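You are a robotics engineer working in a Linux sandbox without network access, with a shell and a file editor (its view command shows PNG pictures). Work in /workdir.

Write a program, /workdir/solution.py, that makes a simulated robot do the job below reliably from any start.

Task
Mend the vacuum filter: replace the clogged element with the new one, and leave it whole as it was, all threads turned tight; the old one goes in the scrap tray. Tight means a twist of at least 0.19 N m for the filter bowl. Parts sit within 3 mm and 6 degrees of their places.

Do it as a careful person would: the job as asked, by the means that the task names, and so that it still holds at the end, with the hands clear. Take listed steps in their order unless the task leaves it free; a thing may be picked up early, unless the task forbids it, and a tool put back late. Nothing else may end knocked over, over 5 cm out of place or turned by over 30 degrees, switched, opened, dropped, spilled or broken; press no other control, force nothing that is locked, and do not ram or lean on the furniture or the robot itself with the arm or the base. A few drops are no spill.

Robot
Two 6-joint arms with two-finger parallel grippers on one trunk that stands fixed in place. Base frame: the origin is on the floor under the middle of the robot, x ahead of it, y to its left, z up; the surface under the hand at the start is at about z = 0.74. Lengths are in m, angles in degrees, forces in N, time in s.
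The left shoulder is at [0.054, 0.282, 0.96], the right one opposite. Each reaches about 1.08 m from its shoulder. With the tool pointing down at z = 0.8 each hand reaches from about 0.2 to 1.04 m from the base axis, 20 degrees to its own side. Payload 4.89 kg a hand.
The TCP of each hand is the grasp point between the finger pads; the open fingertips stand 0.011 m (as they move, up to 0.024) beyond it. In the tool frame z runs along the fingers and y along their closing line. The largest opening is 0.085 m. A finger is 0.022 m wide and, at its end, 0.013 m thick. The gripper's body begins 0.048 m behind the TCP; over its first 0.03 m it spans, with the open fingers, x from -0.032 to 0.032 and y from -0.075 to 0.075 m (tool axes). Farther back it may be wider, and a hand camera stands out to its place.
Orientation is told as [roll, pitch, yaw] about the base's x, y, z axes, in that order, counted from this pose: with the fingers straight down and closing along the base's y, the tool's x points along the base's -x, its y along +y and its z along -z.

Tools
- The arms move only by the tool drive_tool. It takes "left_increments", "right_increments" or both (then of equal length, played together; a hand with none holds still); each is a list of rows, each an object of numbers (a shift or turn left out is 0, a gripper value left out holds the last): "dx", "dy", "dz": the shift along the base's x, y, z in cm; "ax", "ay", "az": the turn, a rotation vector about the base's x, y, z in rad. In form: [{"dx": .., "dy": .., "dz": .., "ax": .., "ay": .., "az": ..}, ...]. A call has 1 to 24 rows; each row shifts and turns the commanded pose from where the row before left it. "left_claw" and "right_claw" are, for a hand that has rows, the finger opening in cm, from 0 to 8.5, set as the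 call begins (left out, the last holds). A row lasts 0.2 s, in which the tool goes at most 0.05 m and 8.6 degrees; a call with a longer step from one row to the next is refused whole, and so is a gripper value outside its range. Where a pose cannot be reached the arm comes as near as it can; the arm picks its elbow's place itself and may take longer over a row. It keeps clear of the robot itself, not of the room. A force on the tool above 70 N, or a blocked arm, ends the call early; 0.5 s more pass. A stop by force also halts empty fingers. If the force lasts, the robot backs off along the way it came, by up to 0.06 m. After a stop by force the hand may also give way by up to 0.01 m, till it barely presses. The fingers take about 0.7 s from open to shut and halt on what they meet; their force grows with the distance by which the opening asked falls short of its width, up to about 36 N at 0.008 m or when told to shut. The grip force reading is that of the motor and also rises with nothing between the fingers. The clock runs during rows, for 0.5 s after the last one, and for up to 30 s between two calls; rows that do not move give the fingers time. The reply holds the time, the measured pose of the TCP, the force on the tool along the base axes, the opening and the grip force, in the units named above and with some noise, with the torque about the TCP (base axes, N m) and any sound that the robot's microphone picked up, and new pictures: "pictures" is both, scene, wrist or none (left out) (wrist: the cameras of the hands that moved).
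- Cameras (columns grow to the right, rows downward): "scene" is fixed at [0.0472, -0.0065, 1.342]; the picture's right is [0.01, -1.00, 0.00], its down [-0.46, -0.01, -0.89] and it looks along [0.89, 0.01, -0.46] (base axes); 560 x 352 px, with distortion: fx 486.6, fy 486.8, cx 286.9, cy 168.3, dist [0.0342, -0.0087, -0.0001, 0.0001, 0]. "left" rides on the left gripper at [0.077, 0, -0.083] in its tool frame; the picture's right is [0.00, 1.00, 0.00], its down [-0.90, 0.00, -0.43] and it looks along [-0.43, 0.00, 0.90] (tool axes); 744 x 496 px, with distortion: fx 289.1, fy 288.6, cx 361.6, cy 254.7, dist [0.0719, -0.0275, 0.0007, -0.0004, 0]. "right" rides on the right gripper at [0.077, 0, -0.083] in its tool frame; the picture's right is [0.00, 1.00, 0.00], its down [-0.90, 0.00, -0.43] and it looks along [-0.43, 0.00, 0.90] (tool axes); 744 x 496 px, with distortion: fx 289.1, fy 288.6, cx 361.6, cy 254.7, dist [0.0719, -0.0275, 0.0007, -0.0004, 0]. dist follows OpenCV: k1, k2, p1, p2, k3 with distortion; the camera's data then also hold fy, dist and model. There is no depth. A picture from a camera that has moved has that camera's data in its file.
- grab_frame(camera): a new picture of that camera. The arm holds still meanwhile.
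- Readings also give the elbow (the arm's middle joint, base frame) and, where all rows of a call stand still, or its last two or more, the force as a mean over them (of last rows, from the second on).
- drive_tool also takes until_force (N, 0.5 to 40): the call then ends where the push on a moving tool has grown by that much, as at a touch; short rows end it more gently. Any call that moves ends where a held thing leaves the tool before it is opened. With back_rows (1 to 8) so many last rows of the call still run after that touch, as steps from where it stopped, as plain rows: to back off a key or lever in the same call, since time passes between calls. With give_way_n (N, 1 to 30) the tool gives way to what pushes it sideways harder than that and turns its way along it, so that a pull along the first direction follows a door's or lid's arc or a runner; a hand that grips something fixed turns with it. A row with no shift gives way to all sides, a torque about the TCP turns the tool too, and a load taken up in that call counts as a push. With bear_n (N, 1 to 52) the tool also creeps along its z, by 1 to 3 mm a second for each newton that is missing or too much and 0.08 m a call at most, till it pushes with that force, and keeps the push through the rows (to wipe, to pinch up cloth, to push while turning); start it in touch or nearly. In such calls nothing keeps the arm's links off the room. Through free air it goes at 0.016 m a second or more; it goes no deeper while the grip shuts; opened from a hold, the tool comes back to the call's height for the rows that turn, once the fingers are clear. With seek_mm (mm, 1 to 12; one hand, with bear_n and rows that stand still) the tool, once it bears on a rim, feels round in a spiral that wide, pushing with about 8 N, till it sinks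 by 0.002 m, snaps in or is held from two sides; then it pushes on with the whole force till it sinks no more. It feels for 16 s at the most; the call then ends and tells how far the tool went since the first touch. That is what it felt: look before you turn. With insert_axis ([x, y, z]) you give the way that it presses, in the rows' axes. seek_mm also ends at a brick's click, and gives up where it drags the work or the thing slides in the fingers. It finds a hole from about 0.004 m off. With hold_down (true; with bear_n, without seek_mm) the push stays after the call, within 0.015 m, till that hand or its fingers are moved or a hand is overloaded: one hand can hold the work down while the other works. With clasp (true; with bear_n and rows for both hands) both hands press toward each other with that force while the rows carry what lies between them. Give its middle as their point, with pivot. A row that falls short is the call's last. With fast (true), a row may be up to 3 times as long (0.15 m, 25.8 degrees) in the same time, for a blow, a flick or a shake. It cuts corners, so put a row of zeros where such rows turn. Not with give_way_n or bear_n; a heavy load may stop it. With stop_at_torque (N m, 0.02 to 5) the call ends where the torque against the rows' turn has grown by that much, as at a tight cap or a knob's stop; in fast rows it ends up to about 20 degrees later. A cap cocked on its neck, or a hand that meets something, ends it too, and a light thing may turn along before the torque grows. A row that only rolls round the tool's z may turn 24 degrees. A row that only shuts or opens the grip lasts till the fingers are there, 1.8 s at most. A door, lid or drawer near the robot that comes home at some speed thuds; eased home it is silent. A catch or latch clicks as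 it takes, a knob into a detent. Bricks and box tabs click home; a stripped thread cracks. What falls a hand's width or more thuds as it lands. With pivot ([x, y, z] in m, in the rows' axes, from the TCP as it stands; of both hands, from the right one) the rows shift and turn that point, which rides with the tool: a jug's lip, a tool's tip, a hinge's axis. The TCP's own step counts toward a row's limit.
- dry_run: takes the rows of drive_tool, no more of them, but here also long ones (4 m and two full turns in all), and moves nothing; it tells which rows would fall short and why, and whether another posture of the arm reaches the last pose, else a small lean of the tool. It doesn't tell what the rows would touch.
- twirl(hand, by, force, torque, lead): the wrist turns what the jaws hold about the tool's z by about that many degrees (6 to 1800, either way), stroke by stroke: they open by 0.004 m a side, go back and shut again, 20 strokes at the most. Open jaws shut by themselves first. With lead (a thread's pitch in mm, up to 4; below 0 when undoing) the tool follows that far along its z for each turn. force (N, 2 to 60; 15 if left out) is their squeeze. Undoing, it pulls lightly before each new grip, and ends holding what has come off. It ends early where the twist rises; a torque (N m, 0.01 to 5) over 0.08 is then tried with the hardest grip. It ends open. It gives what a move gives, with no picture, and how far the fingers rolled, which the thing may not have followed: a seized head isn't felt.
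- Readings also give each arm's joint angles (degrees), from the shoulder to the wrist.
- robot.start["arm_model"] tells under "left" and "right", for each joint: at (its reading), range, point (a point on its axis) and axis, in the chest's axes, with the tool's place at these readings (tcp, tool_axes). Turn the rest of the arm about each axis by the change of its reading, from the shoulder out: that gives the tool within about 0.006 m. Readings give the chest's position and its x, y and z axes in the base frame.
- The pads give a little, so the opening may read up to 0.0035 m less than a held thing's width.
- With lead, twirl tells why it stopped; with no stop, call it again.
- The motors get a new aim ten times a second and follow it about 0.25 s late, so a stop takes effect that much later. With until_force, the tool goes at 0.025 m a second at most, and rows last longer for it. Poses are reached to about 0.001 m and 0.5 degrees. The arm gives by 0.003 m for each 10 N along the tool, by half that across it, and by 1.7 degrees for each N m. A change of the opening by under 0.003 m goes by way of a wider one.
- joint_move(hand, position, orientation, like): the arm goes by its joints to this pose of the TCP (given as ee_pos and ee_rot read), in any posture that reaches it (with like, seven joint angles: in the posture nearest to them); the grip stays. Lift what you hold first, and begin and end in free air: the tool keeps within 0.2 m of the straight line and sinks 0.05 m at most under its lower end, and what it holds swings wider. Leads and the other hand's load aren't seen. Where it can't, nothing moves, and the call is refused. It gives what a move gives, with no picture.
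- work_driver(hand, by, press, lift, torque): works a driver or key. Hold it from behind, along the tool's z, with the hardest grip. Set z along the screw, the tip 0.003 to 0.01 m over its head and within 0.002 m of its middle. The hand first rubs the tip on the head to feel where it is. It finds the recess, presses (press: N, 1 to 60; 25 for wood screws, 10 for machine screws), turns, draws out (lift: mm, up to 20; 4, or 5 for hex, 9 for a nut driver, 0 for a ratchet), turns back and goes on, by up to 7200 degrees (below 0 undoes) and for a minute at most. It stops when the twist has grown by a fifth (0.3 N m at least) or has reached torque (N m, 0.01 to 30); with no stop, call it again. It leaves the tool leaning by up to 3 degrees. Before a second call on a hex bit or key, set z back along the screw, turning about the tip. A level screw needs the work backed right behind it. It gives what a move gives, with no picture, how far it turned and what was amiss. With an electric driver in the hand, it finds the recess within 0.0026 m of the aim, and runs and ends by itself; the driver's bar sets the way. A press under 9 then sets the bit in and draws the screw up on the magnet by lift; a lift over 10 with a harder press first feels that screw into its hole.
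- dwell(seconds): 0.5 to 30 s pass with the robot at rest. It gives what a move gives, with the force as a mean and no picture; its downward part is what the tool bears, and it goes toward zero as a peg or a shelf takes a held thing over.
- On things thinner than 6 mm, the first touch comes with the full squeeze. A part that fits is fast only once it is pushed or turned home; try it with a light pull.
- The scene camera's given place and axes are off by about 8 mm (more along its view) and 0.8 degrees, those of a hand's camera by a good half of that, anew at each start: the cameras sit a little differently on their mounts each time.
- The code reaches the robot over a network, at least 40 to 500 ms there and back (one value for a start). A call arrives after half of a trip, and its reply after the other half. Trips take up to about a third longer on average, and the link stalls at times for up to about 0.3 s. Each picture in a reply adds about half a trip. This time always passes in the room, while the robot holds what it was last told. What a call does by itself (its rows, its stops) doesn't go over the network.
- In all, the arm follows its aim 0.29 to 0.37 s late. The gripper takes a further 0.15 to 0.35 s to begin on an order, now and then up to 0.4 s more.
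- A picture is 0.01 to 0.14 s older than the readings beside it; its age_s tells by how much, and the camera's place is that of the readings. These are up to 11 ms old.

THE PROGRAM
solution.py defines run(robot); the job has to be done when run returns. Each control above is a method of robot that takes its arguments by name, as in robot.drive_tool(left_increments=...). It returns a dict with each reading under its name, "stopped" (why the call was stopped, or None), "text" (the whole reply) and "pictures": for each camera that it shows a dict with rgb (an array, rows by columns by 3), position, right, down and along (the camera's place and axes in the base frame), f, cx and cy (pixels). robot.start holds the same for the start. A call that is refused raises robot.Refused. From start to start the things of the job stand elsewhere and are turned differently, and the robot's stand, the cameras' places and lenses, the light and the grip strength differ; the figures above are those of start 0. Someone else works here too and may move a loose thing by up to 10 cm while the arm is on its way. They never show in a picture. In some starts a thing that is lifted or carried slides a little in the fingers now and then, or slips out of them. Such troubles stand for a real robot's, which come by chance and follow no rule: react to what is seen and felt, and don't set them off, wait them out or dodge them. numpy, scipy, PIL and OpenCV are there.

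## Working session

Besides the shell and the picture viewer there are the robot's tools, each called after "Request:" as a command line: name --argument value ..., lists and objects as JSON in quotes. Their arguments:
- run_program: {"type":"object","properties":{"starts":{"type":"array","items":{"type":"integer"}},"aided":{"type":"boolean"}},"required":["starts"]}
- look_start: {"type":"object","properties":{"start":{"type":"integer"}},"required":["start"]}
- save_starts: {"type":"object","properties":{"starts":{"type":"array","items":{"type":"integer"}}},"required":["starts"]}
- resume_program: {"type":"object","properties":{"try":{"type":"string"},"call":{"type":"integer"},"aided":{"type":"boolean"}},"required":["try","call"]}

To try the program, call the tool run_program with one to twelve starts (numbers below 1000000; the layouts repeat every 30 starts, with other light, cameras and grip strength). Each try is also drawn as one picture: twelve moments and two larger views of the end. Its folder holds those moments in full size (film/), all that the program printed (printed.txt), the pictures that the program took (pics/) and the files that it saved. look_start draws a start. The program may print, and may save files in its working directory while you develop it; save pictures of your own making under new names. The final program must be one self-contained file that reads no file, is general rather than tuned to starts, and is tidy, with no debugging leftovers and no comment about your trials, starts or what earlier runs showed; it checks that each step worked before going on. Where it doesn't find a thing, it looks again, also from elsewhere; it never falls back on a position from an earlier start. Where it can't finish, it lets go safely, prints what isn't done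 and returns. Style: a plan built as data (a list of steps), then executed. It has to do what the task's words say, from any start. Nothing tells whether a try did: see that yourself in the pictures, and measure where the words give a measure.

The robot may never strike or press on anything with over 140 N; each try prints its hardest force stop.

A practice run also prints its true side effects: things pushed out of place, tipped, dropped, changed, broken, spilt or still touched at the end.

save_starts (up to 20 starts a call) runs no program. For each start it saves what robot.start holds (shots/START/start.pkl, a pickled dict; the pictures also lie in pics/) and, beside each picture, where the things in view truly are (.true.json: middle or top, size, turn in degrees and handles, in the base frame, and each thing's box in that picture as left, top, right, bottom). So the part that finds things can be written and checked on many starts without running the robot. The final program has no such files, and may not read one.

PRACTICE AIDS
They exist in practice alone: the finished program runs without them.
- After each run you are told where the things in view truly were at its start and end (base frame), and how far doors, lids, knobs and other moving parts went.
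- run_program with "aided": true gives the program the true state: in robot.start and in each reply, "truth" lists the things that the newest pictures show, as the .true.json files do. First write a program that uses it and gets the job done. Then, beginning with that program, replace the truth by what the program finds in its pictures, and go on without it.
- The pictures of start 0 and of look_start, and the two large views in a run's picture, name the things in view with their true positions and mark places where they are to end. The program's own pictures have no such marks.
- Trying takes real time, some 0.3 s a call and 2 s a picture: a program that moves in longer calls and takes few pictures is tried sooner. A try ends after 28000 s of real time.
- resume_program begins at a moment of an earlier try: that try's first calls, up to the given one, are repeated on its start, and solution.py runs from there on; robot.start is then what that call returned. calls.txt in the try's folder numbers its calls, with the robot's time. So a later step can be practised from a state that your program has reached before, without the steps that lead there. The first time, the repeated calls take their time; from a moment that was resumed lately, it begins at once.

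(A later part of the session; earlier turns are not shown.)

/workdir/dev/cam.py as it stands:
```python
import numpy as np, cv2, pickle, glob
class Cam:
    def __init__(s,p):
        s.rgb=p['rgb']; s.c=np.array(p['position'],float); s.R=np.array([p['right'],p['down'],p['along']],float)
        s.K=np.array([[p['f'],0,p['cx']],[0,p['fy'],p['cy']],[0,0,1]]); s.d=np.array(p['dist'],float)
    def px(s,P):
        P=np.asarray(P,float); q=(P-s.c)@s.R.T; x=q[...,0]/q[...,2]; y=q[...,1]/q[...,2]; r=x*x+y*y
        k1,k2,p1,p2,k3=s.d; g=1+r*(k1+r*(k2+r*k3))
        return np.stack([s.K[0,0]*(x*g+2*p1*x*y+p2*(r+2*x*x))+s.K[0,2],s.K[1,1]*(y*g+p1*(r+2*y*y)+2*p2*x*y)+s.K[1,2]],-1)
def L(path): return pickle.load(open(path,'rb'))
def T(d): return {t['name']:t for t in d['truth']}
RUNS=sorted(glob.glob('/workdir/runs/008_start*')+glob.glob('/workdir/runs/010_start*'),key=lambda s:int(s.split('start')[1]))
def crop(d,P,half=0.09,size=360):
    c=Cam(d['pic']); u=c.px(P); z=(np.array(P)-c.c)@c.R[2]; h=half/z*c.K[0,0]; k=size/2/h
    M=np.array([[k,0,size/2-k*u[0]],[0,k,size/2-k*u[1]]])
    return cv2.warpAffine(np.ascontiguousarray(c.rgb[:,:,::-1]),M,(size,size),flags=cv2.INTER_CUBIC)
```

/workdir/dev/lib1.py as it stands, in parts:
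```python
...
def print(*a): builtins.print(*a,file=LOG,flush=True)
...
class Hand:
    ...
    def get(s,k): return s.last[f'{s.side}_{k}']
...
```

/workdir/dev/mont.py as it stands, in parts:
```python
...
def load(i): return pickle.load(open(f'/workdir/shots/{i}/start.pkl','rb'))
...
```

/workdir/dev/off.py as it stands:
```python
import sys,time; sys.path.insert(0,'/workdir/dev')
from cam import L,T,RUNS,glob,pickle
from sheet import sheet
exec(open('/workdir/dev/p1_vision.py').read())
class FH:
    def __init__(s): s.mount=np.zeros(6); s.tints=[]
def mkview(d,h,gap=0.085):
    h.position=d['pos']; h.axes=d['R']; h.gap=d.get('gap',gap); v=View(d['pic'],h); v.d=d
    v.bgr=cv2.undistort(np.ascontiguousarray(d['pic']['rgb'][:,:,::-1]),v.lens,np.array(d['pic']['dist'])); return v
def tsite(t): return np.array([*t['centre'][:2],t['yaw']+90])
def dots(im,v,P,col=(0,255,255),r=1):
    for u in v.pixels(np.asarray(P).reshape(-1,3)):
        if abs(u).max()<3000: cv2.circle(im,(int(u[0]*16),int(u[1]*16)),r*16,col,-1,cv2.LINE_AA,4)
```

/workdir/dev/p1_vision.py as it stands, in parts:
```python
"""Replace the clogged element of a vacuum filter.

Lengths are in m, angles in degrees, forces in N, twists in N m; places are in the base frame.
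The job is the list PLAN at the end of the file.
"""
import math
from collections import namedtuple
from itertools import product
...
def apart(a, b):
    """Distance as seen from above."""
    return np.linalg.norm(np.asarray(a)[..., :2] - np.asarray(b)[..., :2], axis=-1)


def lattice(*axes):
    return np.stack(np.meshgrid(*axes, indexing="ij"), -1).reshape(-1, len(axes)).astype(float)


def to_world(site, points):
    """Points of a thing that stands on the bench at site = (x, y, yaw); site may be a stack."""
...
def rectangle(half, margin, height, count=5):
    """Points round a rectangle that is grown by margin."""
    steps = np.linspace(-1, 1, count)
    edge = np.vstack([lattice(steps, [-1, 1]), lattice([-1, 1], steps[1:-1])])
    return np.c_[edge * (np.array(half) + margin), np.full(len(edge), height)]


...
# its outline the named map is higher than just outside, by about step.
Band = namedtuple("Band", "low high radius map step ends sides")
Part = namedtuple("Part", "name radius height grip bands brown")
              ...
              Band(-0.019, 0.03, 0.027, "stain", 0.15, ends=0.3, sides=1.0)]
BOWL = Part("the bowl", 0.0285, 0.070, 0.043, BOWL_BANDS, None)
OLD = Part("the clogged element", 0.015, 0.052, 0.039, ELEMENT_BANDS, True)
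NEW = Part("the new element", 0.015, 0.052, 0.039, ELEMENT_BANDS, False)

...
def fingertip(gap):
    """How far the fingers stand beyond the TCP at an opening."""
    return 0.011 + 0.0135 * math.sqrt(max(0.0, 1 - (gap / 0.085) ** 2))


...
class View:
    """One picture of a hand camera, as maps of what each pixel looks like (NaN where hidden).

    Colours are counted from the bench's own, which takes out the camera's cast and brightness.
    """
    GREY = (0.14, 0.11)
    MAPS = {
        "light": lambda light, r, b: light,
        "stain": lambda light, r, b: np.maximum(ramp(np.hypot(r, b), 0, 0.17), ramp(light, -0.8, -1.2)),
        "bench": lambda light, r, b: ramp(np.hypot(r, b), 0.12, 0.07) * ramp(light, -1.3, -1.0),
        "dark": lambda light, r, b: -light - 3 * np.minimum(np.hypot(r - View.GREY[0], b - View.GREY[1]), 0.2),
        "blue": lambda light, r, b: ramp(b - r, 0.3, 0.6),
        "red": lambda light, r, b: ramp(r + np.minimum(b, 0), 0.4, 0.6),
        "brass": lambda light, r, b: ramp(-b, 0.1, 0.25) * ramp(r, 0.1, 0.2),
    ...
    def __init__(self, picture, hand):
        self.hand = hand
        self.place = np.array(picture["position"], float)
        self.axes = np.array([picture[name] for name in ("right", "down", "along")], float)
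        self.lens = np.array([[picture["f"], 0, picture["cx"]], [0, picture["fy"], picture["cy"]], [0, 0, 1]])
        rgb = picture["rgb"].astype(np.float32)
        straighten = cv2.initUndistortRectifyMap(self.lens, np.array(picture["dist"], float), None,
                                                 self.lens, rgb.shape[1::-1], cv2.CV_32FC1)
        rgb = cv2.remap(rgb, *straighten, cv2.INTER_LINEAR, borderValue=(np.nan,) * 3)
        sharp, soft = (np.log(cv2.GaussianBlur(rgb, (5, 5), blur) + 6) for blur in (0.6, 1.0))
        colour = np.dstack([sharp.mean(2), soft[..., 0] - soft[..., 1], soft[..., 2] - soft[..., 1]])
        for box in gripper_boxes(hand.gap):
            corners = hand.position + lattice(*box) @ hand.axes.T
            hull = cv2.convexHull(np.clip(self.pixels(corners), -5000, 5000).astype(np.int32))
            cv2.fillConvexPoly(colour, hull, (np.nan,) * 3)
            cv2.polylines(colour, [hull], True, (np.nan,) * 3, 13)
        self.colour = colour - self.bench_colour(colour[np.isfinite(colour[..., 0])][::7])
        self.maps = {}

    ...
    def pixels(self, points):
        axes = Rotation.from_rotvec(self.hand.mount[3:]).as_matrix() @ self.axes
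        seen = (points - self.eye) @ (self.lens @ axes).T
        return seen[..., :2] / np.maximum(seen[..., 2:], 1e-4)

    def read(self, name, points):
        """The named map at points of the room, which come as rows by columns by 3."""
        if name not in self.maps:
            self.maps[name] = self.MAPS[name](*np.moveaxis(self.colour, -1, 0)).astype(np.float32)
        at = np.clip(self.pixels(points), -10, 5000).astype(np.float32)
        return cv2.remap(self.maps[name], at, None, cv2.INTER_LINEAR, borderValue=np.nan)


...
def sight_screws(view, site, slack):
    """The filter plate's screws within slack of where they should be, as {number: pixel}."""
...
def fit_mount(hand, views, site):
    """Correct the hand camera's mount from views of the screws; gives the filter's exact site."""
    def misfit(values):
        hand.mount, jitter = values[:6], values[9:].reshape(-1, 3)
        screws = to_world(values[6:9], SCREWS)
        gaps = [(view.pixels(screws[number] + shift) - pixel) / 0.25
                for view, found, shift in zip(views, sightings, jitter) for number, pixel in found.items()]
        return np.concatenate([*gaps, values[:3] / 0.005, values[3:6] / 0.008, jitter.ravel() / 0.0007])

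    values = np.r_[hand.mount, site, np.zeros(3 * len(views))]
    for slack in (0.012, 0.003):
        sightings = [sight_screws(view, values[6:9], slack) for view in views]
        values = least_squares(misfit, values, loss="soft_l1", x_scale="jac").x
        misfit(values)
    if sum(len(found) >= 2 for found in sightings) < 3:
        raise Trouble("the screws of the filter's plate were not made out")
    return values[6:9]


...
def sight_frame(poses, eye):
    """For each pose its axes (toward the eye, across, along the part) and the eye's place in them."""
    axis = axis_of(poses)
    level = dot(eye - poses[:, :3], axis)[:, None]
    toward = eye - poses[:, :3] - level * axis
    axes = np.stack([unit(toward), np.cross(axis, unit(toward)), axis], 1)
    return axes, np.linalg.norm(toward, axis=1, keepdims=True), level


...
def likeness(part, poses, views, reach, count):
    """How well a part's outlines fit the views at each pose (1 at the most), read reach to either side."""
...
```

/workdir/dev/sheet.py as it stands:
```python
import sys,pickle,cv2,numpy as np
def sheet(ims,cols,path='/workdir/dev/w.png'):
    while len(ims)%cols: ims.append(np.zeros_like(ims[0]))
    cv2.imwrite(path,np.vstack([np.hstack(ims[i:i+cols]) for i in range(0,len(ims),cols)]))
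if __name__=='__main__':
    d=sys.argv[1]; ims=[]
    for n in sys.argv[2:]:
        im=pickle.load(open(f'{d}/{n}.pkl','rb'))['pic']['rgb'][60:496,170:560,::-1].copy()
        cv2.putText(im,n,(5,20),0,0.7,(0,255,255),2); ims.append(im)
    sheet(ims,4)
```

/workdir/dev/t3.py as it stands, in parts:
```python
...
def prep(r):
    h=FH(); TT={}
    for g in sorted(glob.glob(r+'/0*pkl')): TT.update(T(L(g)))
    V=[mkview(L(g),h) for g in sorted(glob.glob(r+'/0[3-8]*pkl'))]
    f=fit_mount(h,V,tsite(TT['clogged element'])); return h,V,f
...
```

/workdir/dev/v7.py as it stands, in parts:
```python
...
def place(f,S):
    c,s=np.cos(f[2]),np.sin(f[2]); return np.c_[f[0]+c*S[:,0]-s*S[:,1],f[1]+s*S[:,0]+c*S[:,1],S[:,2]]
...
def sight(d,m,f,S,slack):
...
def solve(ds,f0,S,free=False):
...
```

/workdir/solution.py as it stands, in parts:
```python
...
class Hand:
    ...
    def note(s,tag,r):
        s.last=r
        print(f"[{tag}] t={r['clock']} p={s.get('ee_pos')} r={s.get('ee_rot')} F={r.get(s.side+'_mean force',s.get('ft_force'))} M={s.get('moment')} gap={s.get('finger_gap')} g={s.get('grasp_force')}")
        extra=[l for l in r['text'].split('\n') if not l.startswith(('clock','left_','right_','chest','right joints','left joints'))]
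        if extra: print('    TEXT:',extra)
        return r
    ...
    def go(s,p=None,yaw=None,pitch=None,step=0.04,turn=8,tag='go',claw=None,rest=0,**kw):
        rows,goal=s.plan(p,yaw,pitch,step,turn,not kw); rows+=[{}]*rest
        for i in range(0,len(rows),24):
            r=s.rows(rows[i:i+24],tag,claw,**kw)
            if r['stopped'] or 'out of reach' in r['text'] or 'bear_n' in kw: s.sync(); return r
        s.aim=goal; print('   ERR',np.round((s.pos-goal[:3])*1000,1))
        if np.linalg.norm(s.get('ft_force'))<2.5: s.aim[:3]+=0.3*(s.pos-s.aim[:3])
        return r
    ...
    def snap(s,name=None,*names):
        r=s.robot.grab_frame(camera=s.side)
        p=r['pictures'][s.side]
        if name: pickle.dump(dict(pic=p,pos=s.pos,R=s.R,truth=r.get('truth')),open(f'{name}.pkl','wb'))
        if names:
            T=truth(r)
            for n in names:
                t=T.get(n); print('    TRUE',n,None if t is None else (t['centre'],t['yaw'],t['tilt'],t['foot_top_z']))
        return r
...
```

View /workdir/dev/w.png

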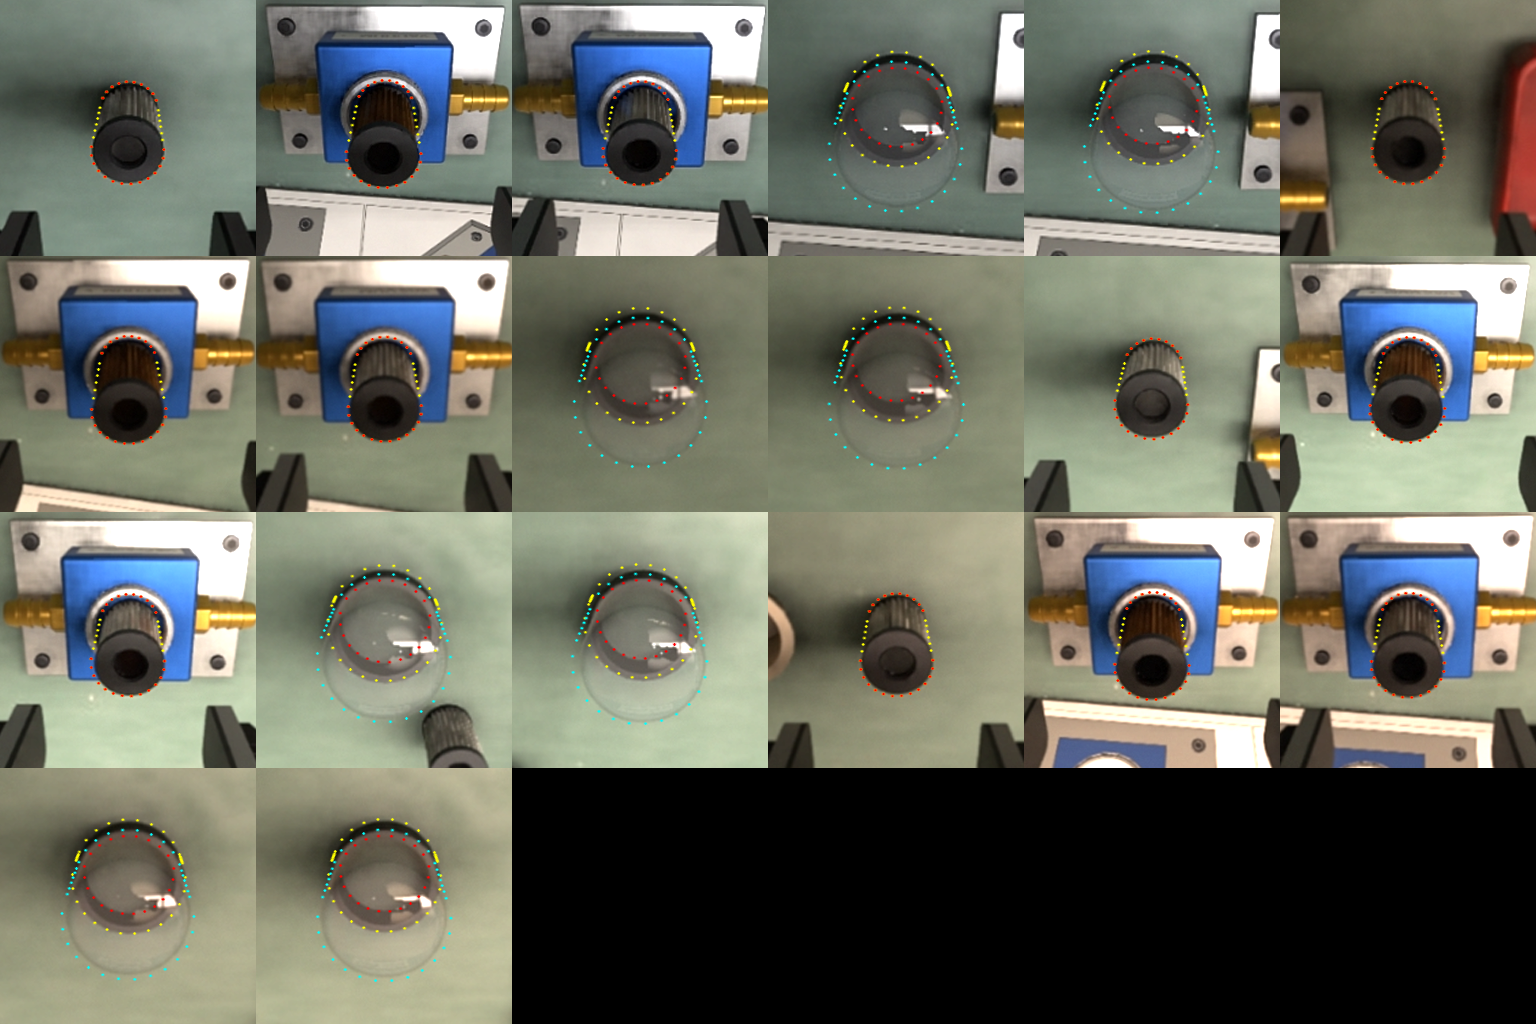

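```bash
cd /workdir/dev; cat > t4.py <<'E'
from off import *
import off
D=[]
for r in RUNS:
    h=FH(); t=T(L(glob.glob(r+'/08_cal*')[0]))['clogged element']
    gs=[g for g in sorted(glob.glob(r+'/*_right.pkl')) if any(t in g for t in ('cal','survey','spigot','old_right','new_in','_end','new_carried','old_up','bowl_down','bowl_right','new_right','bowl_on','screw_'))]
    V=[mkview(L(g),h,0.06) for g in gs]; f=fit_mount(h,V,tsite(t))
    S=[sight_screws(v,f,0.003) for v in V]
    for v in V: v.colour=None; v.maps={}; v.bgr=None; v.d=None
    D.append((h,[(v,s) for v,s in zip(V,S) if len(s)>=2],f))
def cost(dims,show=False):
    SC=lattice([-dims[0],dims[0]],[-dims[1],dims[1]],[dims[2]]); tot=0; M=[]
    for h,VS,f in D:
        def mis(x):
            h.mount=x[:6]; P=to_world(x[6:9],SC); j=x[9:].reshape(-1,3)
            return np.concatenate([((v.pixels(P[list(s)]+jj)-list(s.values()))/0.2).ravel() for (v,s),jj in zip(VS,j)]+[x[:3]/[0.003,0.003,0.005],x[3:6]/0.006,j.ravel()/0.0007])
        s=least_squares(mis,np.r_[h.mount,f,np.zeros(3*len(VS))],loss='soft_l1',x_scale='jac',ftol=1e-5); mis(s.x); tot+=s.cost; M.append(s.x[:6])
    if show: print(np.round(np.mean(M,0)*1000,2),np.round(np.std(M,0)*1000,2))
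    return tot
c0=np.array([0.038,0.058,0.006]); st=np.array([0.0003,0.0003,0.002])
G=lattice([-1,0,1],[-1,0,1],[-1,0,1])[[0,2,4,6,8,10,12,13,14,16,18,20,22,24,26]]
y=[cost(c0+g*st) for g in G]
A=np.c_[np.ones(len(G)),G,G**2,G[:,0]*G[:,1],G[:,0]*G[:,2],G[:,1]*G[:,2]]; k=np.linalg.lstsq(A,y,rcond=None)[0]
H=np.array([[2*k[4],k[7],k[8]],[k[7],2*k[5],k[9]],[k[8],k[9],2*k[6]]]); g=-np.linalg.solve(H,k[1:4])
print(c0+g*st,np.sqrt(np.diag(np.linalg.inv(H)))*st,cost(c0+g*st,True),y[7])
E
time python t4.py
```

```text
[ 0.97 -0.62 -0.93  3.3  -1.13  2.59] [1.52 2.72 4.46 4.38 5.31 4.4 ]
[0.03798433 0.05800769 0.0060718 ] [3.22108283e-05 4.67436413e-05            nan] 558.9290315569624 560.8466406879102/workdir/dev/t4.py:25: RuntimeWarning: invalid value encountered in sqrt
  print(c0+g*st,np.sqrt(np.diag(np.linalg.inv(H)))*st,cost(c0+g*st,True),y[7])

real	9m6.704s
user	13m12.154s
sys	0m4.359s
```

```bash
cd /workdir/dev; cat > t5.py <<'E'
from t3 import *
off.SCREWS[:,2]=float(sys.argv[1])
D={'bowl':[],'new':[],'old':[]}
for r in RUNS:
    h,V,f=prep(r)
    for key,tag,n in (('new','new_right','new element'),('old','old_right','clogged element'),('old','new_in_right','new element'),('bowl','bowl_right','filter bowl'),('bowl','bowl_down','filter bowl')):
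        g=sorted(glob.glob(r+f'/*_{tag}*'))
        if not g: continue
        d=L(g[-1]); t=T(d).get(n)
        if not t or t['tilt']>2 or (key=='bowl' and t['centre'][2]>0.78): continue
        v=mkview(d,h,0.055 if 'new' in tag else 0.075 if 'down' in tag else 0.085); c=np.array([*t['centre'],0,0])
        if key=='old': c[:2]=f[:2]
        D[key].append((v,c,d['R']))
s=np.arange(-0.004,0.0041,0.0004); G=np.c_[lattice(s,s),np.zeros((len(s)**2,3))]
def ev(key,part):
    Q=[];E=[]
    for v,c,R in D[key]:
        q=likeness(part,c+G,[v],0.001,24); Q.append(q.max()); E.append((G[q.argmax()][:3]@R)[:2]*1000)
    return round(np.mean(Q),3),np.round(np.mean(E,0),2),np.round(np.std(E,0),2)
for r in (0.014,0.0145,0.015,0.0155):
    for hi in (0.026,):
        P=NEW._replace(bands=[Band(-0.026,hi,r,'dark',0.5,1,0)]); print('elem dark',r,hi,ev('new',P),ev('old',P))
        P=NEW._replace(bands=[Band(-0.026,hi,r,'stain',0.5,1,2)]); print('elem stain',r,hi,ev('new',P))
for r in (0.027,0.0275,0.028,0.0285):
    for hi in (-0.021,-0.019,-0.017,-0.015):
        print('collar',r,hi,ev('bowl',BOWL._replace(bands=[Band(-0.035,hi,r,'dark',0.4,1,1)])))
for r in (0.023,0.024,0.025,0.026):
    print('bore',r,ev('bowl',BOWL._replace(bands=[Band(-0.035,-0.018,-r,'dark',0.3,1,0)])))
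for r in (0.025,0.026,0.027):
    for hi in (0.026,0.03,0.033): print('glass',r,hi,ev('bowl',BOWL._replace(bands=[Band(-0.018,hi,r,'stain',0.2,1,1)])))
E
time python t5.py 0.0065
```

```text
elem dark 0.014 0.026 (np.float64(0.86), array([1.13, 0.52]), array([0.68, 0.87])) (np.float64(0.897), array([1.48, 0.19]), array([0.84, 0.85]))
elem stain 0.014 0.026 (np.float64(0.677), array([0.64, 0.58]), array([0.8 , 0.84]))
elem dark 0.0145 0.026 (np.float64(0.899), array([0.89, 0.43]), array([0.68, 0.89])) (np.float64(0.905), array([1.27, 0.14]), array([0.84, 0.93]))
elem stain 0.0145 0.026 (np.float64(0.635), array([0.48, 0.51]), array([0.8 , 0.93]))
elem dark 0.015 0.026 (np.float64(0.878), array([0.62, 0.52]), array([0.74, 0.87])) (np.float64(0.876), array([1.16, 0.2 ]), array([0.75, 0.9 ]))
elem stain 0.015 0.026 (np.float64(0.551), array([0.27, 0.25]), array([1.24, 1.19]))
elem dark 0.0155 0.026 (np.float64(0.756), array([0.56, 0.52]), array([0.77, 0.87])) (np.float64(0.782), array([1.15, 0.22]), array([0.66, 0.87]))
elem stain 0.0155 0.026 (np.float64(0.483), array([ 0.58, -0.2 ]), array([1.47, 1.11]))
collar 0.027 -0.021 (np.float64(0.447), array([1.73, 0.13]), array([0.81, 1.37]))
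collar 0.027 -0.019 (np.float64(0.46), array([1.22, 0.16]), array([0.99, 1.4 ]))
collar 0.027 -0.017 (np.float64(0.527), array([0.81, 0.45]), array([0.86, 0.73]))
collar 0.027 -0.015 (np.float64(0.588), array([1.43, 0.1 ]), array([0.87, 0.7 ]))
collar 0.0275 -0.021 (np.float64(0.492), array([0.53, 0.1 ]), array([0.87, 1.01]))
collar 0.0275 -0.019 (np.float64(0.571), array([ 0.43, -0.07]), array([0.92, 0.84]))
collar 0.0275 -0.017 (np.float64(0.634), array([ 0.93, -0.19]), array([0.89, 0.78]))
collar 0.0275 -0.015 (np.float64(0.66), array([ 1.38, -0.23]), array([0.86, 0.78]))
collar 0.028 -0.021 (np.float64(0.623), array([-0.11, -0.17]), array([0.85, 0.79]))
collar 0.028 -0.019 (np.float64(0.673), array([ 0.33, -0.23]), array([0.86, 0.75]))
collar 0.028 -0.017 (np.float64(0.685), array([ 0.79, -0.19]), array([0.88, 0.73]))
collar 0.028 -0.015 (np.float64(0.654), array([ 1.14, -0.21]), array([0.82, 0.75]))
collar 0.0285 -0.021 (np.float64(0.699), array([-0.23, -0.18]), array([0.91, 0.75]))
collar 0.0285 -0.019 (np.float64(0.695), array([ 0.17, -0.18]), array([0.84, 0.73]))
collar 0.0285 -0.017 (np.float64(0.65), array([ 0.54, -0.24]), array([0.85, 0.76]))
collar 0.0285 -0.015 (np.float64(0.569), array([ 0.76, -0.39]), array([0.77, 0.81]))
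bore 0.023 (np.float64(0.397), array([ 3.62, -2.43]), array([0.95, 1.64]))
bore 0.024 (np.float64(0.446), array([ 3.66, -0.83]), array([0.6 , 1.02]))
bore 0.025 (np.float64(0.489), array([ 2.79, -0.14]), array([0.78, 0.86]))
bore 0.026 (np.float64(0.406), array([1.99, 0.3 ]), array([0.76, 0.92]))
glass 0.025 0.026 (np.float64(0.504), array([2.59, 0.26]), array([1.04, 0.76]))
glass 0.025 0.03 (np.float64(0.596), array([2.32, 0.25]), array([1.04, 0.75]))
glass 0.025 0.033 (np.float64(0.599), array([2.52, 0.22]), array([1.02, 0.73]))
glass 0.026 0.026 (np.float64(0.632), array([1.57, 0.1 ]), array([1.36, 0.96]))
glass 0.026 0.03 (np.float64(0.634), array([2.15, 0.05]), array([1.22, 0.96]))
glass 0.026 0.033 (np.float64(0.608), array([ 3.49, -0.46]), array([1.16, 0.72]))
glass 0.027 0.026 (np.float64(0.636), array([ 1.65, -0.14]), array([1.74, 1.  ]))
glass 0.027 0.03 (np.float64(0.641), array([ 3.44, -1.05]), array([0.76, 0.86]))
glass 0.027 0.033 (np.float64(0.609), array([ 3.74, -1.31]), array([0.69, 0.87]))
real	0m41.845s
user	0m37.153s
sys	0m2.371s
```

```bash
cd /workdir/dev; cat > core.py <<'E'
"""Replace the clogged element of a vacuum filter.

Lengths are in m, angles in degrees, forces in N and twists in N m; places are in the base frame.
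A "site" is (x, y, yaw) of a thing that stands flat on the bench, a "pose" is the middle and the
axis of a loose part, and a "stance" is (x, y, z, yaw, pitch, roll) of a hand.
The job itself is the list PLAN at the end of the file.
"""
import math
from collections import namedtuple
from itertools import product

import cv2
import numpy as np
from scipy.ndimage import maximum_filter1d
from scipy.optimize import least_squares
from scipy.spatial.transform import Rotation

UP = np.array([0.0, 0.0, 1.0])
BENCH = 0.74


class Trouble(Exception):
    """Something did not go as meant; the step may be tried again."""


# ---------------------------------------------------------------- geometry

def unit(v):
    return v / np.maximum(np.linalg.norm(v, axis=-1, keepdims=True), 1e-9)


def wrap(angle):
    return (angle + 180.0) % 360.0 - 180.0


def bearing(v):
    return math.degrees(math.atan2(v[1], v[0]))


def apart(a, b):
    """Distance as seen from above."""
    return np.linalg.norm(np.asarray(a)[..., :2] - np.asarray(b)[..., :2], axis=-1)


def ramp(value, low, high):
    return np.clip((value - low) / (high - low), 0.0, 1.0)


def lattice(*axes):
    return np.stack(np.meshgrid(*axes, indexing="ij"), -1).reshape(-1, len(axes)).astype(float)


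def block(*ranges, spacing=0.01):
    return lattice(*(np.linspace(low, high, math.ceil(abs(high - low) / spacing) + 1) for low, high in ranges))


def to_world(site, points):
    """Points given in a site's axes, with heights above the bench; site may be a stack."""
    site, points = np.asarray(site, float)[..., None, :], np.asarray(points, float)
    cos, sin = np.cos(np.radians(site[..., 2])), np.sin(np.radians(site[..., 2]))
    x = site[..., 0] + cos * points[:, 0] - sin * points[:, 1]
    y = site[..., 1] + sin * points[:, 0] + cos * points[:, 1]
    return np.stack([x, y, np.broadcast_to(BENCH + points[:, 2], x.shape)], -1)


def to_site(site, points):
    cos, sin = math.cos(math.radians(site[2])), math.sin(math.radians(site[2]))
    return (np.asarray(points)[..., :2] - site[:2]) @ np.array([[cos, -sin], [sin, cos]])


def covers(site, half, points, margin=0.0):
    """Whether points lie over a rectangle at a site, grown by margin."""
    return (np.abs(to_site(site, points)) < np.add(half, margin)).all(-1)


def tool_axes(yaw, pitch=0.0, roll=0.0):
    return Rotation.from_euler("xyz", [roll, pitch, yaw], degrees=True).as_matrix() * [-1, 1, -1]


def raised(stance, by):
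    return stance + [0, 0, by, 0, 0, 0]


def in_batches(score, trials, size=2000):
    return np.concatenate([score(trials[i:i + size]) for i in range(0, len(trials), size)])


def climb(score, start, spread, rounds=8, count=120):
    """The best point near start and its score, by shrinking random search; score takes a stack."""
    random, best = np.random.default_rng(0), np.array(start, float)
    for shrink in 0.65 ** np.arange(rounds):
        trials = best + random.normal(size=(count, len(best))) * spread * shrink
        trials[0] = best
        values = score(trials)
        best = trials[values.argmax()]
    return best, float(values.max())


# ---------------------------------------------------------------- the things

# Half sizes are along and across the way a thing faces; tops are heights above the bench.
PLATE_HALF, PLATE_TOP = (0.05, 0.07), 0.005
HEAD_HALF, HEAD_TOP = (0.034, 0.034), 0.042
FITTINGS_HALF, FITTINGS_TOP = (0.011, 0.074), 0.034
NECK_RADIUS, NECK_TOP, THREAD_PITCH, THREAD_LENGTH = 0.024, 0.057, 0.003, 0.009
SCREWS, SCREW_RADIUS = lattice([-0.038, 0.038], [-0.058, 0.058], [0.0075]), 0.0048
TRAY_HALF, TRAY_WALL, TRAY_FLOOR, TRAY_TOP = (0.055, 0.075), 0.006, 0.004, 0.035
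LEAFLET_HALF, LEAFLET_TOP, LEAFLET_SLOPE = (0.0965, 0.21), 0.265, 1.9
CLUTTER_TOP = 0.05


def rectangle(half, margin, height, count=5):
    """Points round a rectangle that is grown by margin."""
    steps = np.linspace(-1, 1, count)
    edge = np.vstack([lattice(steps, [-1, 1]), lattice([-1, 1], steps[1:-1])])
    return np.c_[edge * np.add(half, margin), np.full(len(edge), height)]


def leaflet_face(across, heights):
    y, z = lattice(across, heights).T
    return np.c_[z / LEAFLET_SLOPE - LEAFLET_HALF[0], y, z]


# A thing that stands flat is known by its marks: (points, colour, whether they have that colour).
FILTER_MARKS = [(rectangle(HEAD_HALF, -0.006, HEAD_TOP), "blue", True),
                (lattice([0], [-0.065, -0.055, -0.045, 0.045, 0.055, 0.065], [0.025]), "brass", True),
                (rectangle(PLATE_HALF, -0.006, PLATE_TOP, 3), "bench", False),
                (rectangle(PLATE_HALF, 0.012, 0.0), "bench", True)]
TRAY_MARKS = [(rectangle(TRAY_HALF, -0.008, TRAY_TOP), "red", True),
              (rectangle(TRAY_HALF, 0.01, TRAY_TOP / 2), "red", False)]
LEAFLET_MARKS = [(leaflet_face(np.linspace(-0.2, 0.2, 9), [0.008]), "paper", True),
                 (leaflet_face(np.linspace(-0.2, 0.2, 9), [0.0]) - [0.01, 0, 0], "paper", False),
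                 (leaflet_face([-0.202, 0.202], np.linspace(0.02, 0.17, 5)), "paper", True),
                 (leaflet_face([-0.222, 0.222], np.linspace(0.02, 0.17, 5)), "paper", False),
                 (leaflet_face(np.linspace(-0.17, 0.17, 5), [0.04, 0.1, 0.16]), "bench", False)]

# A loose part is a cylinder, known by the outlines of its bands. A band runs from low to high
# along the axis, counted from the part's middle. Just inside its outline the named map is higher
# than just outside by about step; ends and sides are the weights of those pieces of the outline.
Band = namedtuple("Band", "low high radius map step ends sides")
Part = namedtuple("Part", "name radius height grip_height bands brown")
BOWL_BANDS = (Band(-0.035, -0.0185, 0.0283, "dark", 0.35, ends=1.0, sides=1.5),
              Band(-0.0185, 0.027, 0.0265, "stain", 0.2, ends=0.2, sides=0.7))
ELEMENT_BANDS = (Band(-0.026, 0.026, 0.0147, "dark", 0.4, ends=1.0, sides=0.0),
                 Band(-0.022, 0.022, 0.0142, "solid", 0.4, ends=0.0, sides=2.0))
BOWL = Part("the bowl", 0.0285, 0.070, 0.042, BOWL_BANDS, brown=None)
OLD = Part("the clogged element", 0.015, 0.052, 0.041, ELEMENT_BANDS, brown=True)
NEW = Part("the new element", 0.015, 0.052, 0.041, ELEMENT_BANDS, brown=False)


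def tilt(pose):
    return math.degrees(math.acos(np.clip(unit(pose[3:])[2], -1, 1)))


def resting(part, spots, axis=UP):
    """The poses of a part that rests on spots (x, y, z) with its axis as given."""
    rise = abs(axis[2]) * part.height / 2 + math.hypot(axis[0], axis[1]) * part.radius
    return np.concatenate(np.broadcast_arrays(np.asarray(spots) + rise * UP, axis), -1)


# ---------------------------------------------------------------- seeing

class View:
    """One picture of a hand camera, as maps of what each pixel looks like (NaN where hidden).

    Lightness and the red and blue tints are logarithms counted from the bench's own colour,
    which takes out the camera's exposure and colour cast.
    """
    GREY = (0.14, 0.11)
    MAPS = {
        "light": lambda light, r, b: light,
        "dark": lambda light, r, b: -light - 3 * np.minimum(np.hypot(r - View.GREY[0], b - View.GREY[1]), 0.2),
        "stain": lambda light, r, b: np.maximum(ramp(np.hypot(r, b), 0, 0.17), ramp(light, -0.8, -1.2)),
        "solid": lambda *colour: View.MAPS["stain"](*colour) + View.MAPS["dark"](*colour) / 2,
        "bench": lambda light, r, b: ramp(np.hypot(r, b), 0.12, 0.07) * ramp(light, -1.3, -1.0),
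        "blue": lambda light, r, b: ramp(b - r, 0.3, 0.6),
        "red": lambda light, r, b: ramp(r + np.minimum(b, 0), 0.4, 0.6),
        "brass": lambda light, r, b: ramp(-b, 0.1, 0.25) * ramp(r, 0.1, 0.2),
        "brown": lambda light, r, b: ramp(r - b, 0.25, 0.55),
        "paper": lambda light, r, b: ramp(r + b, 0.1, 0.17) * ramp(light, -0.1, 0.2) * ramp(abs(r - b), 0.4, 0.25),
    }

    def __init__(self, picture, hand):
        self.hand, self.maps = hand, {}
        self.place = np.array(picture["position"], float)
        self.axes = np.array([picture[name] for name in ("right", "down", "along")], float)
        self.lens = np.array([[picture["f"], 0, picture["cx"]], [0, picture["fy"], picture["cy"]], [0, 0, 1]])
        rgb = picture["rgb"].astype(np.float32)
        straighten = cv2.initUndistortRectifyMap(self.lens, np.array(picture["dist"], float), None,
                                                 self.lens, rgb.shape[1::-1], cv2.CV_32FC1)
        rgb = cv2.remap(rgb, *straighten, cv2.INTER_LINEAR, borderValue=(np.nan,) * 3)
        sharp, soft = (np.log(cv2.GaussianBlur(rgb, (5, 5), blur) + 6) for blur in (0.6, 1.0))
        colour = np.dstack([sharp.mean(2), soft[..., 0] - soft[..., 1], soft[..., 2] - soft[..., 1]])
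        for solid in hand.solids(hand.gap):
            corners = np.clip(self.pixels(hand.position + solid @ hand.axes.T), -5000, 5000)
            hull = cv2.convexHull(corners.astype(np.int32))
            cv2.fillConvexPoly(colour, hull, (np.nan,) * 3)
            cv2.polylines(colour, [hull], True, (np.nan,) * 3, 13)
        self.colour = colour - self.bench_colour(colour[np.isfinite(colour[..., 0])][::7])

    def bench_colour(self, samples):
        """The commonest of the greener tints, steadied over this camera's pictures, and its lightness."""
        greenness = -samples[:, 1:].sum(1)
        green = samples[greenness >= np.percentile(greenness, 70)]
        counts, *edges = np.histogram2d(*green[:, 1:].T, bins=100, range=[[-0.6, 0.4]] * 2)
        peak = np.unravel_index(cv2.GaussianBlur(counts, (0, 0), 1.5).argmax(), counts.shape)
        self.hand.tints.append([edge[i:i + 2].mean() for edge, i in zip(edges, peak)])
        tint = np.median(self.hand.tints, 0)
        nearest = np.argsort(np.linalg.norm(samples[:, 1:] - tint, axis=1))[:len(samples) // 10]
        return np.float32([np.median(samples[nearest, 0]), *tint])

    @property
    def eye(self):
        return self.place + self.hand.mount[:3] @ self.axes

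    def pixels(self, points):
        axes = Rotation.from_rotvec(self.hand.mount[3:]).as_matrix() @ self.axes
        seen = (points - self.eye) @ (self.lens @ axes).T
        return seen[..., :2] / np.maximum(seen[..., 2:], 1e-4)

    def read(self, name, points):
        """The named map at points of the room, which come as rows by columns by 3."""
        if name not in self.maps:
            self.maps[name] = self.MAPS[name](*np.moveaxis(self.colour, -1, 0)).astype(np.float32)
        at = np.clip(self.pixels(points), -10, 5000).astype(np.float32)
        return cv2.remap(self.maps[name], at, None, cv2.INTER_LINEAR, borderValue=np.nan)


def find_site(marks, views, around, span):
    """The site within span of around at which a thing's marks fit best, and how well (0 to 1)."""
    def score(sites):
        shares = []
        for points, colour, wanted in marks:
            values = np.hstack([view.read(colour, to_world(sites, points)) for view in views])
            agreed = np.nansum(values if wanted else 1 - values, 1)
            shares.append(agreed / np.maximum(np.isfinite(values).sum(1), len(points)))
        return np.prod(np.add(shares, 0.02) / 1.02, 0)

    steps = np.arange(-span, span + 0.01, 0.015)
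    trials = around + lattice(steps, steps, np.arange(-75, 90, 15))
    leaders = trials[np.argsort(-in_batches(score, trials))[:6]]
    return max((climb(score, site, [0.01, 0.01, 6]) for site in leaders), key=lambda found: found[1])


def sight_screws(view, site, slack):
    """The screws of the filter's plate within slack of where they should be, as {number: pixel}."""
    cell, rim = 0.00025, 30
    span = np.arange(-rim - round(slack / cell), rim + round(slack / cell) + 1) * cell
    around = lattice(span, span, [0]).reshape(len(span), len(span), 3)
    spot = np.hypot(*np.mgrid[-rim:rim + 1, -rim:rim + 1]) * cell > SCREW_RADIUS
    spot = cv2.GaussianBlur(spot.astype(np.float32), (0, 0), 2)
    found = {}
    for number, screw in enumerate(to_world(site, SCREWS)):
        patch = view.read("light", screw + around)
        if np.isfinite(patch).all():
            _, match, _, (column, row) = cv2.minMaxLoc(cv2.matchTemplate(patch, spot, cv2.TM_CCOEFF_NORMED))
            if match > 0.8:
                found[number] = view.pixels(screw + around[row + rim, column + rim])
    return found


def fit_mount(hand, views, site):
    """Correct a hand camera's mount from views of the plate's screws; gives the filter's exact site."""
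    def misfit(values):
        hand.mount, jitter = values[:6], values[9:].reshape(-1, 3)
        screws = to_world(values[6:9], SCREWS)
        gaps = [((view.pixels(screws[list(found)] + shift) - list(found.values())) / 0.25).ravel()
                for view, found, shift in zip(views, sightings, jitter) if found]
        return np.concatenate([*gaps, values[:3] / 0.004, values[3:6] / 0.007, jitter.ravel() / 0.0007])

    values = np.r_[hand.mount, site, np.zeros(3 * len(views))]
    for slack in (0.013, 0.003):
        sightings = [sight_screws(view, values[6:9], slack) for view in views]
        values = least_squares(misfit, values, loss="soft_l1", x_scale="jac").x
        hand.mount = values[:6]
    if sum(len(found) >= 2 for found in sightings) < 3:
        raise Trouble("the screws of the filter's plate were not made out")
    return values[6:9]


def sight_frame(poses, eye):
    """For each pose its axes (toward the eye, across, along the part) and the eye's place in them."""
    axis = unit(poses[:, 3:])
    level = ((eye - poses[:, :3]) * axis).sum(1, keepdims=True)
    toward = eye - poses[:, :3] - level * axis
    axes = np.stack([unit(toward), np.cross(axis, unit(toward)), axis], 1)
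    return axes, np.linalg.norm(toward, axis=1, keepdims=True), level


def on_part(poses, axes, angle, radius, height):
    local = np.broadcast_arrays(radius * np.cos(angle), radius * np.sin(angle), height)
    return poses[:, None, :3] + np.stack(local, -1) @ axes


def outline(band, distance, level, count):
    """A band's outline for eyes at some distance from its axis and some level along it.

    Gives, for points on it: the angle from the eye's side, the height, the way outward (its
    radial and its axial share) and the weight.
    """
    pieces = []
    if band.ends:
        angle = (np.arange(count) + 0.5) * 2 * np.pi / count
        facing = distance * np.cos(angle) - band.radius
        for height, end in ((band.low, -1), (band.high, 1)):
            rise = level - height
            scale = np.sign(end * facing - rise) / (np.hypot(rise, facing) + 1e-9)
            pieces.append((angle, height, -rise * scale, facing * scale, band.ends * ((facing > 0) ^ (end * rise > 0))))
    if band.sides:
        heights = np.linspace(band.low, band.high, count // 4 + 2)[1:-1]
        graze = np.arccos(band.radius / np.maximum(distance, band.radius))
        length = (band.high - band.low) / 0.05 * distance * (distance > band.radius) / np.hypot(distance, level)
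        pieces += [(side * graze, heights, 1.0, 0.0, band.sides * length) for side in (-1, 1)]
    return [np.hstack(column) for column in zip(*(np.broadcast_arrays(*piece) for piece in pieces))]


def likeness(part, views, blur, count):
    """A score of poses (1 at the most): how well the part's outlines fit the views to within blur."""
    def score(poses):
        agreed = seen = whole = 0.0
        for view in views:
            axes, distance, level = sight_frame(poses, view.eye)
            for band in part.bands:
                angle, height, radial, axial, weight = outline(band, distance, level, count)
                inside, outside = (view.read(band.map, on_part(poses, axes, angle, band.radius + off * radial,
                                                               height + off * axial)) for off in (-blur, blur))
                fit = np.tanh((inside - outside) / band.step)
                agreed, seen = agreed + np.nansum(weight * fit, 1), seen + (weight * np.isfinite(fit)).sum(1)
                whole = whole + weight.sum(1)
        return agreed / np.maximum(seen, whole / len(views))
    return score


def is_brown(pose, views):
    angle, height = lattice([-0.5, 0, 0.5], [-0.008, 0, 0.008]).T
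    pleats = [view.read("brown", on_part(pose[None], sight_frame(pose[None], view.eye)[0], angle, OLD.radius, height))
              for view in views]
    return np.nansum(pleats) > np.isfinite(pleats).sum() / 2


def likely_poses(part, views, spots, count):
    """The best fitting poses of a part that stands or lies on one of the spots, the best first."""
    turns = np.radians(np.arange(0, 360 if part is BOWL else 180, 15))
    lying = np.c_[np.cos(turns), np.sin(turns), 0 * turns]
    trials = np.vstack([resting(part, spots, axis) for axis in (UP, *lying)])
    rough = likeness(part, views, 0.003, 12)
    values, found = in_batches(rough, trials), []
    for _ in range(count):
        pose = trials[values.argmax()]
        values[(apart(trials, pose) < 0.012) & (trials[:, 3:] @ pose[3:] > 0.8)] = -1
        swing = 0.1 * (pose[5] == 0)
        found.append(climb(likeness(part, views, 0.002, 24), pose, [0.003, 0.003, 0, swing, swing, 0], 5, 60))
    return sorted(found, key=lambda each: -each[1])


def measure(part, views, starts):
    """The pose that fits close views best, and how well; it rests flat unless it clearly doesn't."""
    sharp = likeness(part, views, 0.0013, 32)
    fits = []
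    for start in starts:
        swing = 0.05 * (abs(start[5]) < 0.5)
        fits.append(climb(sharp, start, [0.0015, 0.0015, 0, swing, swing, 0]))
        loose, _ = climb(likeness(part, views, 0.0025, 20), start, [0.003] * 3 + [0.12] * 3, count=200)
        loose, fit = climb(sharp, loose, [0.001] * 3 + [0.03] * 3, 6)
        fits.append((loose, fit - 0.08))
    pose, fit = max(fits, key=lambda each: each[1])
    flip = -1 if part is not BOWL and pose[5] < 0 else 1
    return np.r_[pose[:3], flip * unit(pose[3:])], fit


# ---------------------------------------------------------------- the bench

class Scene:
    """What is known of the bench and of the things on it."""
    CELL = 0.005

    def __init__(self):
        self.filter = self.tray = self.leaflet = None
        self.poses = {}
        xs, ys = np.arange(0.1, 1.3, self.CELL), np.arange(-0.9, 0.9, self.CELL)
        self.cells = lattice(xs, ys, [BENCH]).reshape(len(xs), len(ys), 3)
        self.bare = np.zeros(self.cells.shape[:2], bool)

    @property
    def seat(self):
        """The middle of the head's top, where the element and the bowl belong."""
        return np.array([*self.filter[:2], BENCH + HEAD_TOP])

    def note(self, views):
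        """Take in where the bench is bare now, and where the tray stands if it is in sight."""
        bench = np.fmax.reduce([view.read("bench", self.cells) for view in views])
        self.bare = np.where(np.isnan(bench), self.bare, bench > 0.5)
        site, fit = find_site(TRAY_MARKS, views, self.tray, 0.12)
        if fit > 0.6:
            self.tray = site

    def cell_of(self, points):
        index = np.round((points[..., :2] - self.cells[0, 0, :2]) / self.CELL).astype(int)
        return tuple(np.moveaxis(np.clip(index, 0, np.subtract(self.bare.shape, 1)), -1, 0))

    def depth_in(self, region):
        return cv2.distanceTransform(region.astype(np.uint8), cv2.DIST_L2, 5) * self.CELL

    def inland(self):
        """For each cell, how far it lies inside the bench's edge."""
        _, labels, stats, _ = cv2.connectedComponentsWithStats((self.depth_in(self.bare) > 0.006).astype(np.uint8))
        top = cv2.findNonZero((labels == 1 + stats[1:, cv2.CC_STAT_AREA].argmax()).astype(np.uint8))
        return self.depth_in(cv2.fillConvexPoly(np.zeros(self.bare.shape, np.uint8), cv2.convexHull(top), 1))

    def ground(self, points):
        """The points, put on whatever a part would rest on there."""
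        level = np.select([covers(self.filter, HEAD_HALF, points), covers(self.filter, PLATE_HALF, points),
                           covers(self.tray, TRAY_HALF, points)], [HEAD_TOP, PLATE_TOP, TRAY_FLOOR], 0.0)
        return np.concatenate([points[..., :2], BENCH + level[..., None]], -1)

    def leaflet_top(self, points, margin=0.0):
        depth = to_site(self.leaflet, points)[..., 0] + LEAFLET_HALF[0] + margin
        return covers(self.leaflet, LEAFLET_HALF, points, margin) * np.clip(depth * LEAFLET_SLOPE, 0, LEAFLET_TOP)

    def relief(self, points, margin, without=None):
        """The height of the known things at these points, with each of them grown by margin."""
        tops = [top * covers(self.filter, half, points, margin) for half, top in
                ((PLATE_HALF, PLATE_TOP), (FITTINGS_HALF, FITTINGS_TOP), (HEAD_HALF, HEAD_TOP))]
        tops.append(NECK_TOP * (apart(points, self.filter) < NECK_RADIUS + margin))
        tops.append(covers(self.tray, TRAY_HALF, points, margin)
                    * np.where(covers(self.tray, TRAY_HALF, points, -TRAY_WALL - margin), TRAY_FLOOR, TRAY_TOP))
        tops.append(self.leaflet_top(points, margin))
        for part, pose in self.poses.items():
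            if part is not without:
                for middle in pose[:3] + np.outer([-0.5, 0, 0.5], part.height * pose[3:]):
                    top = middle[2] - BENCH + part.radius * math.hypot(pose[3], pose[4])
                    tops.append(top * (apart(points, middle) < part.radius + margin))
        return BENCH + np.max(tops, 0)

    def clutter(self, points):
        """The height to allow for unknown things, where the bench was not seen bare."""
        known = covers(self.filter, PLATE_HALF, points, 0.015) | covers(self.tray, TRAY_HALF, points, 0.015)
        return BENCH + CLUTTER_TOP * ~(known | self.bare[self.cell_of(points)])

    def suspects(self, views):
        """Spots of the bench near which the views show something other than the bench."""
        near = np.zeros(self.bare.shape, np.uint8)
        inland = self.inland() > 0.005
        for view in views:
            stained = (view.read("stain", self.cells + 0.015 * UP) > 0.7) & inland
            rays = self.cells[stained] + np.linspace(0, 1, 16)[:, None, None] * (view.eye - self.cells[stained])
            stained[stained] = (rays[..., 2] >= BENCH + self.leaflet_top(rays, 0.01)).all(0)
            near |= cv2.morphologyEx(stained.astype(np.uint8), cv2.MORPH_OPEN, np.ones((2, 2), np.uint8))
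        spots = self.cells[(self.depth_in(1 - near) < 0.025) & inland]
        return self.ground(spots[self.leaflet_top(spots) == 0])

    def free_spots(self, part, near):
        """Spots where a part can stand with room round it, not far from near, as (cost, spot)."""
        cells = self.cells[::4, ::4]
        room = self.depth_in(self.bare & (self.relief(self.cells, 0.0) == BENCH))[::4, ::4]
        cost = (apart(cells, near) + 4 * np.maximum(part.radius + 0.05 - room, 0)
                + 1.5 * np.maximum(0.17 - self.inland()[::4, ::4], 0))
        fits = (room > part.radius + 0.015) & (apart(cells, self.filter) > 0.11)
        return sorted(zip(10 * cost[fits], cells[fits]), key=lambda each: each[0])[:25]


# ---------------------------------------------------------------- the hands

Load = namedtuple("Load", "part middle axis")


def fingertip(gap):
    """How far the fingers stand beyond the TCP at an opening."""
    return 0.011 + 0.0135 * math.sqrt(max(0.0, 1 - (gap / 0.085) ** 2))


class Hand:
    """One arm. Its rows are relative, so it keeps track of the stance that it was last told."""
    WIDE = 0.085
    WRIST_BACK, WRIST_OUT, WRIST_ASIDE = 0.242, 0.1, 0.134
    FOLDED, STRETCHED = 0.16, 0.812
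    UPPER_PARTS = np.vstack([block((-0.04, 0.04), (-0.04, 0.04), (-0.29, -0.08), spacing=0.02),
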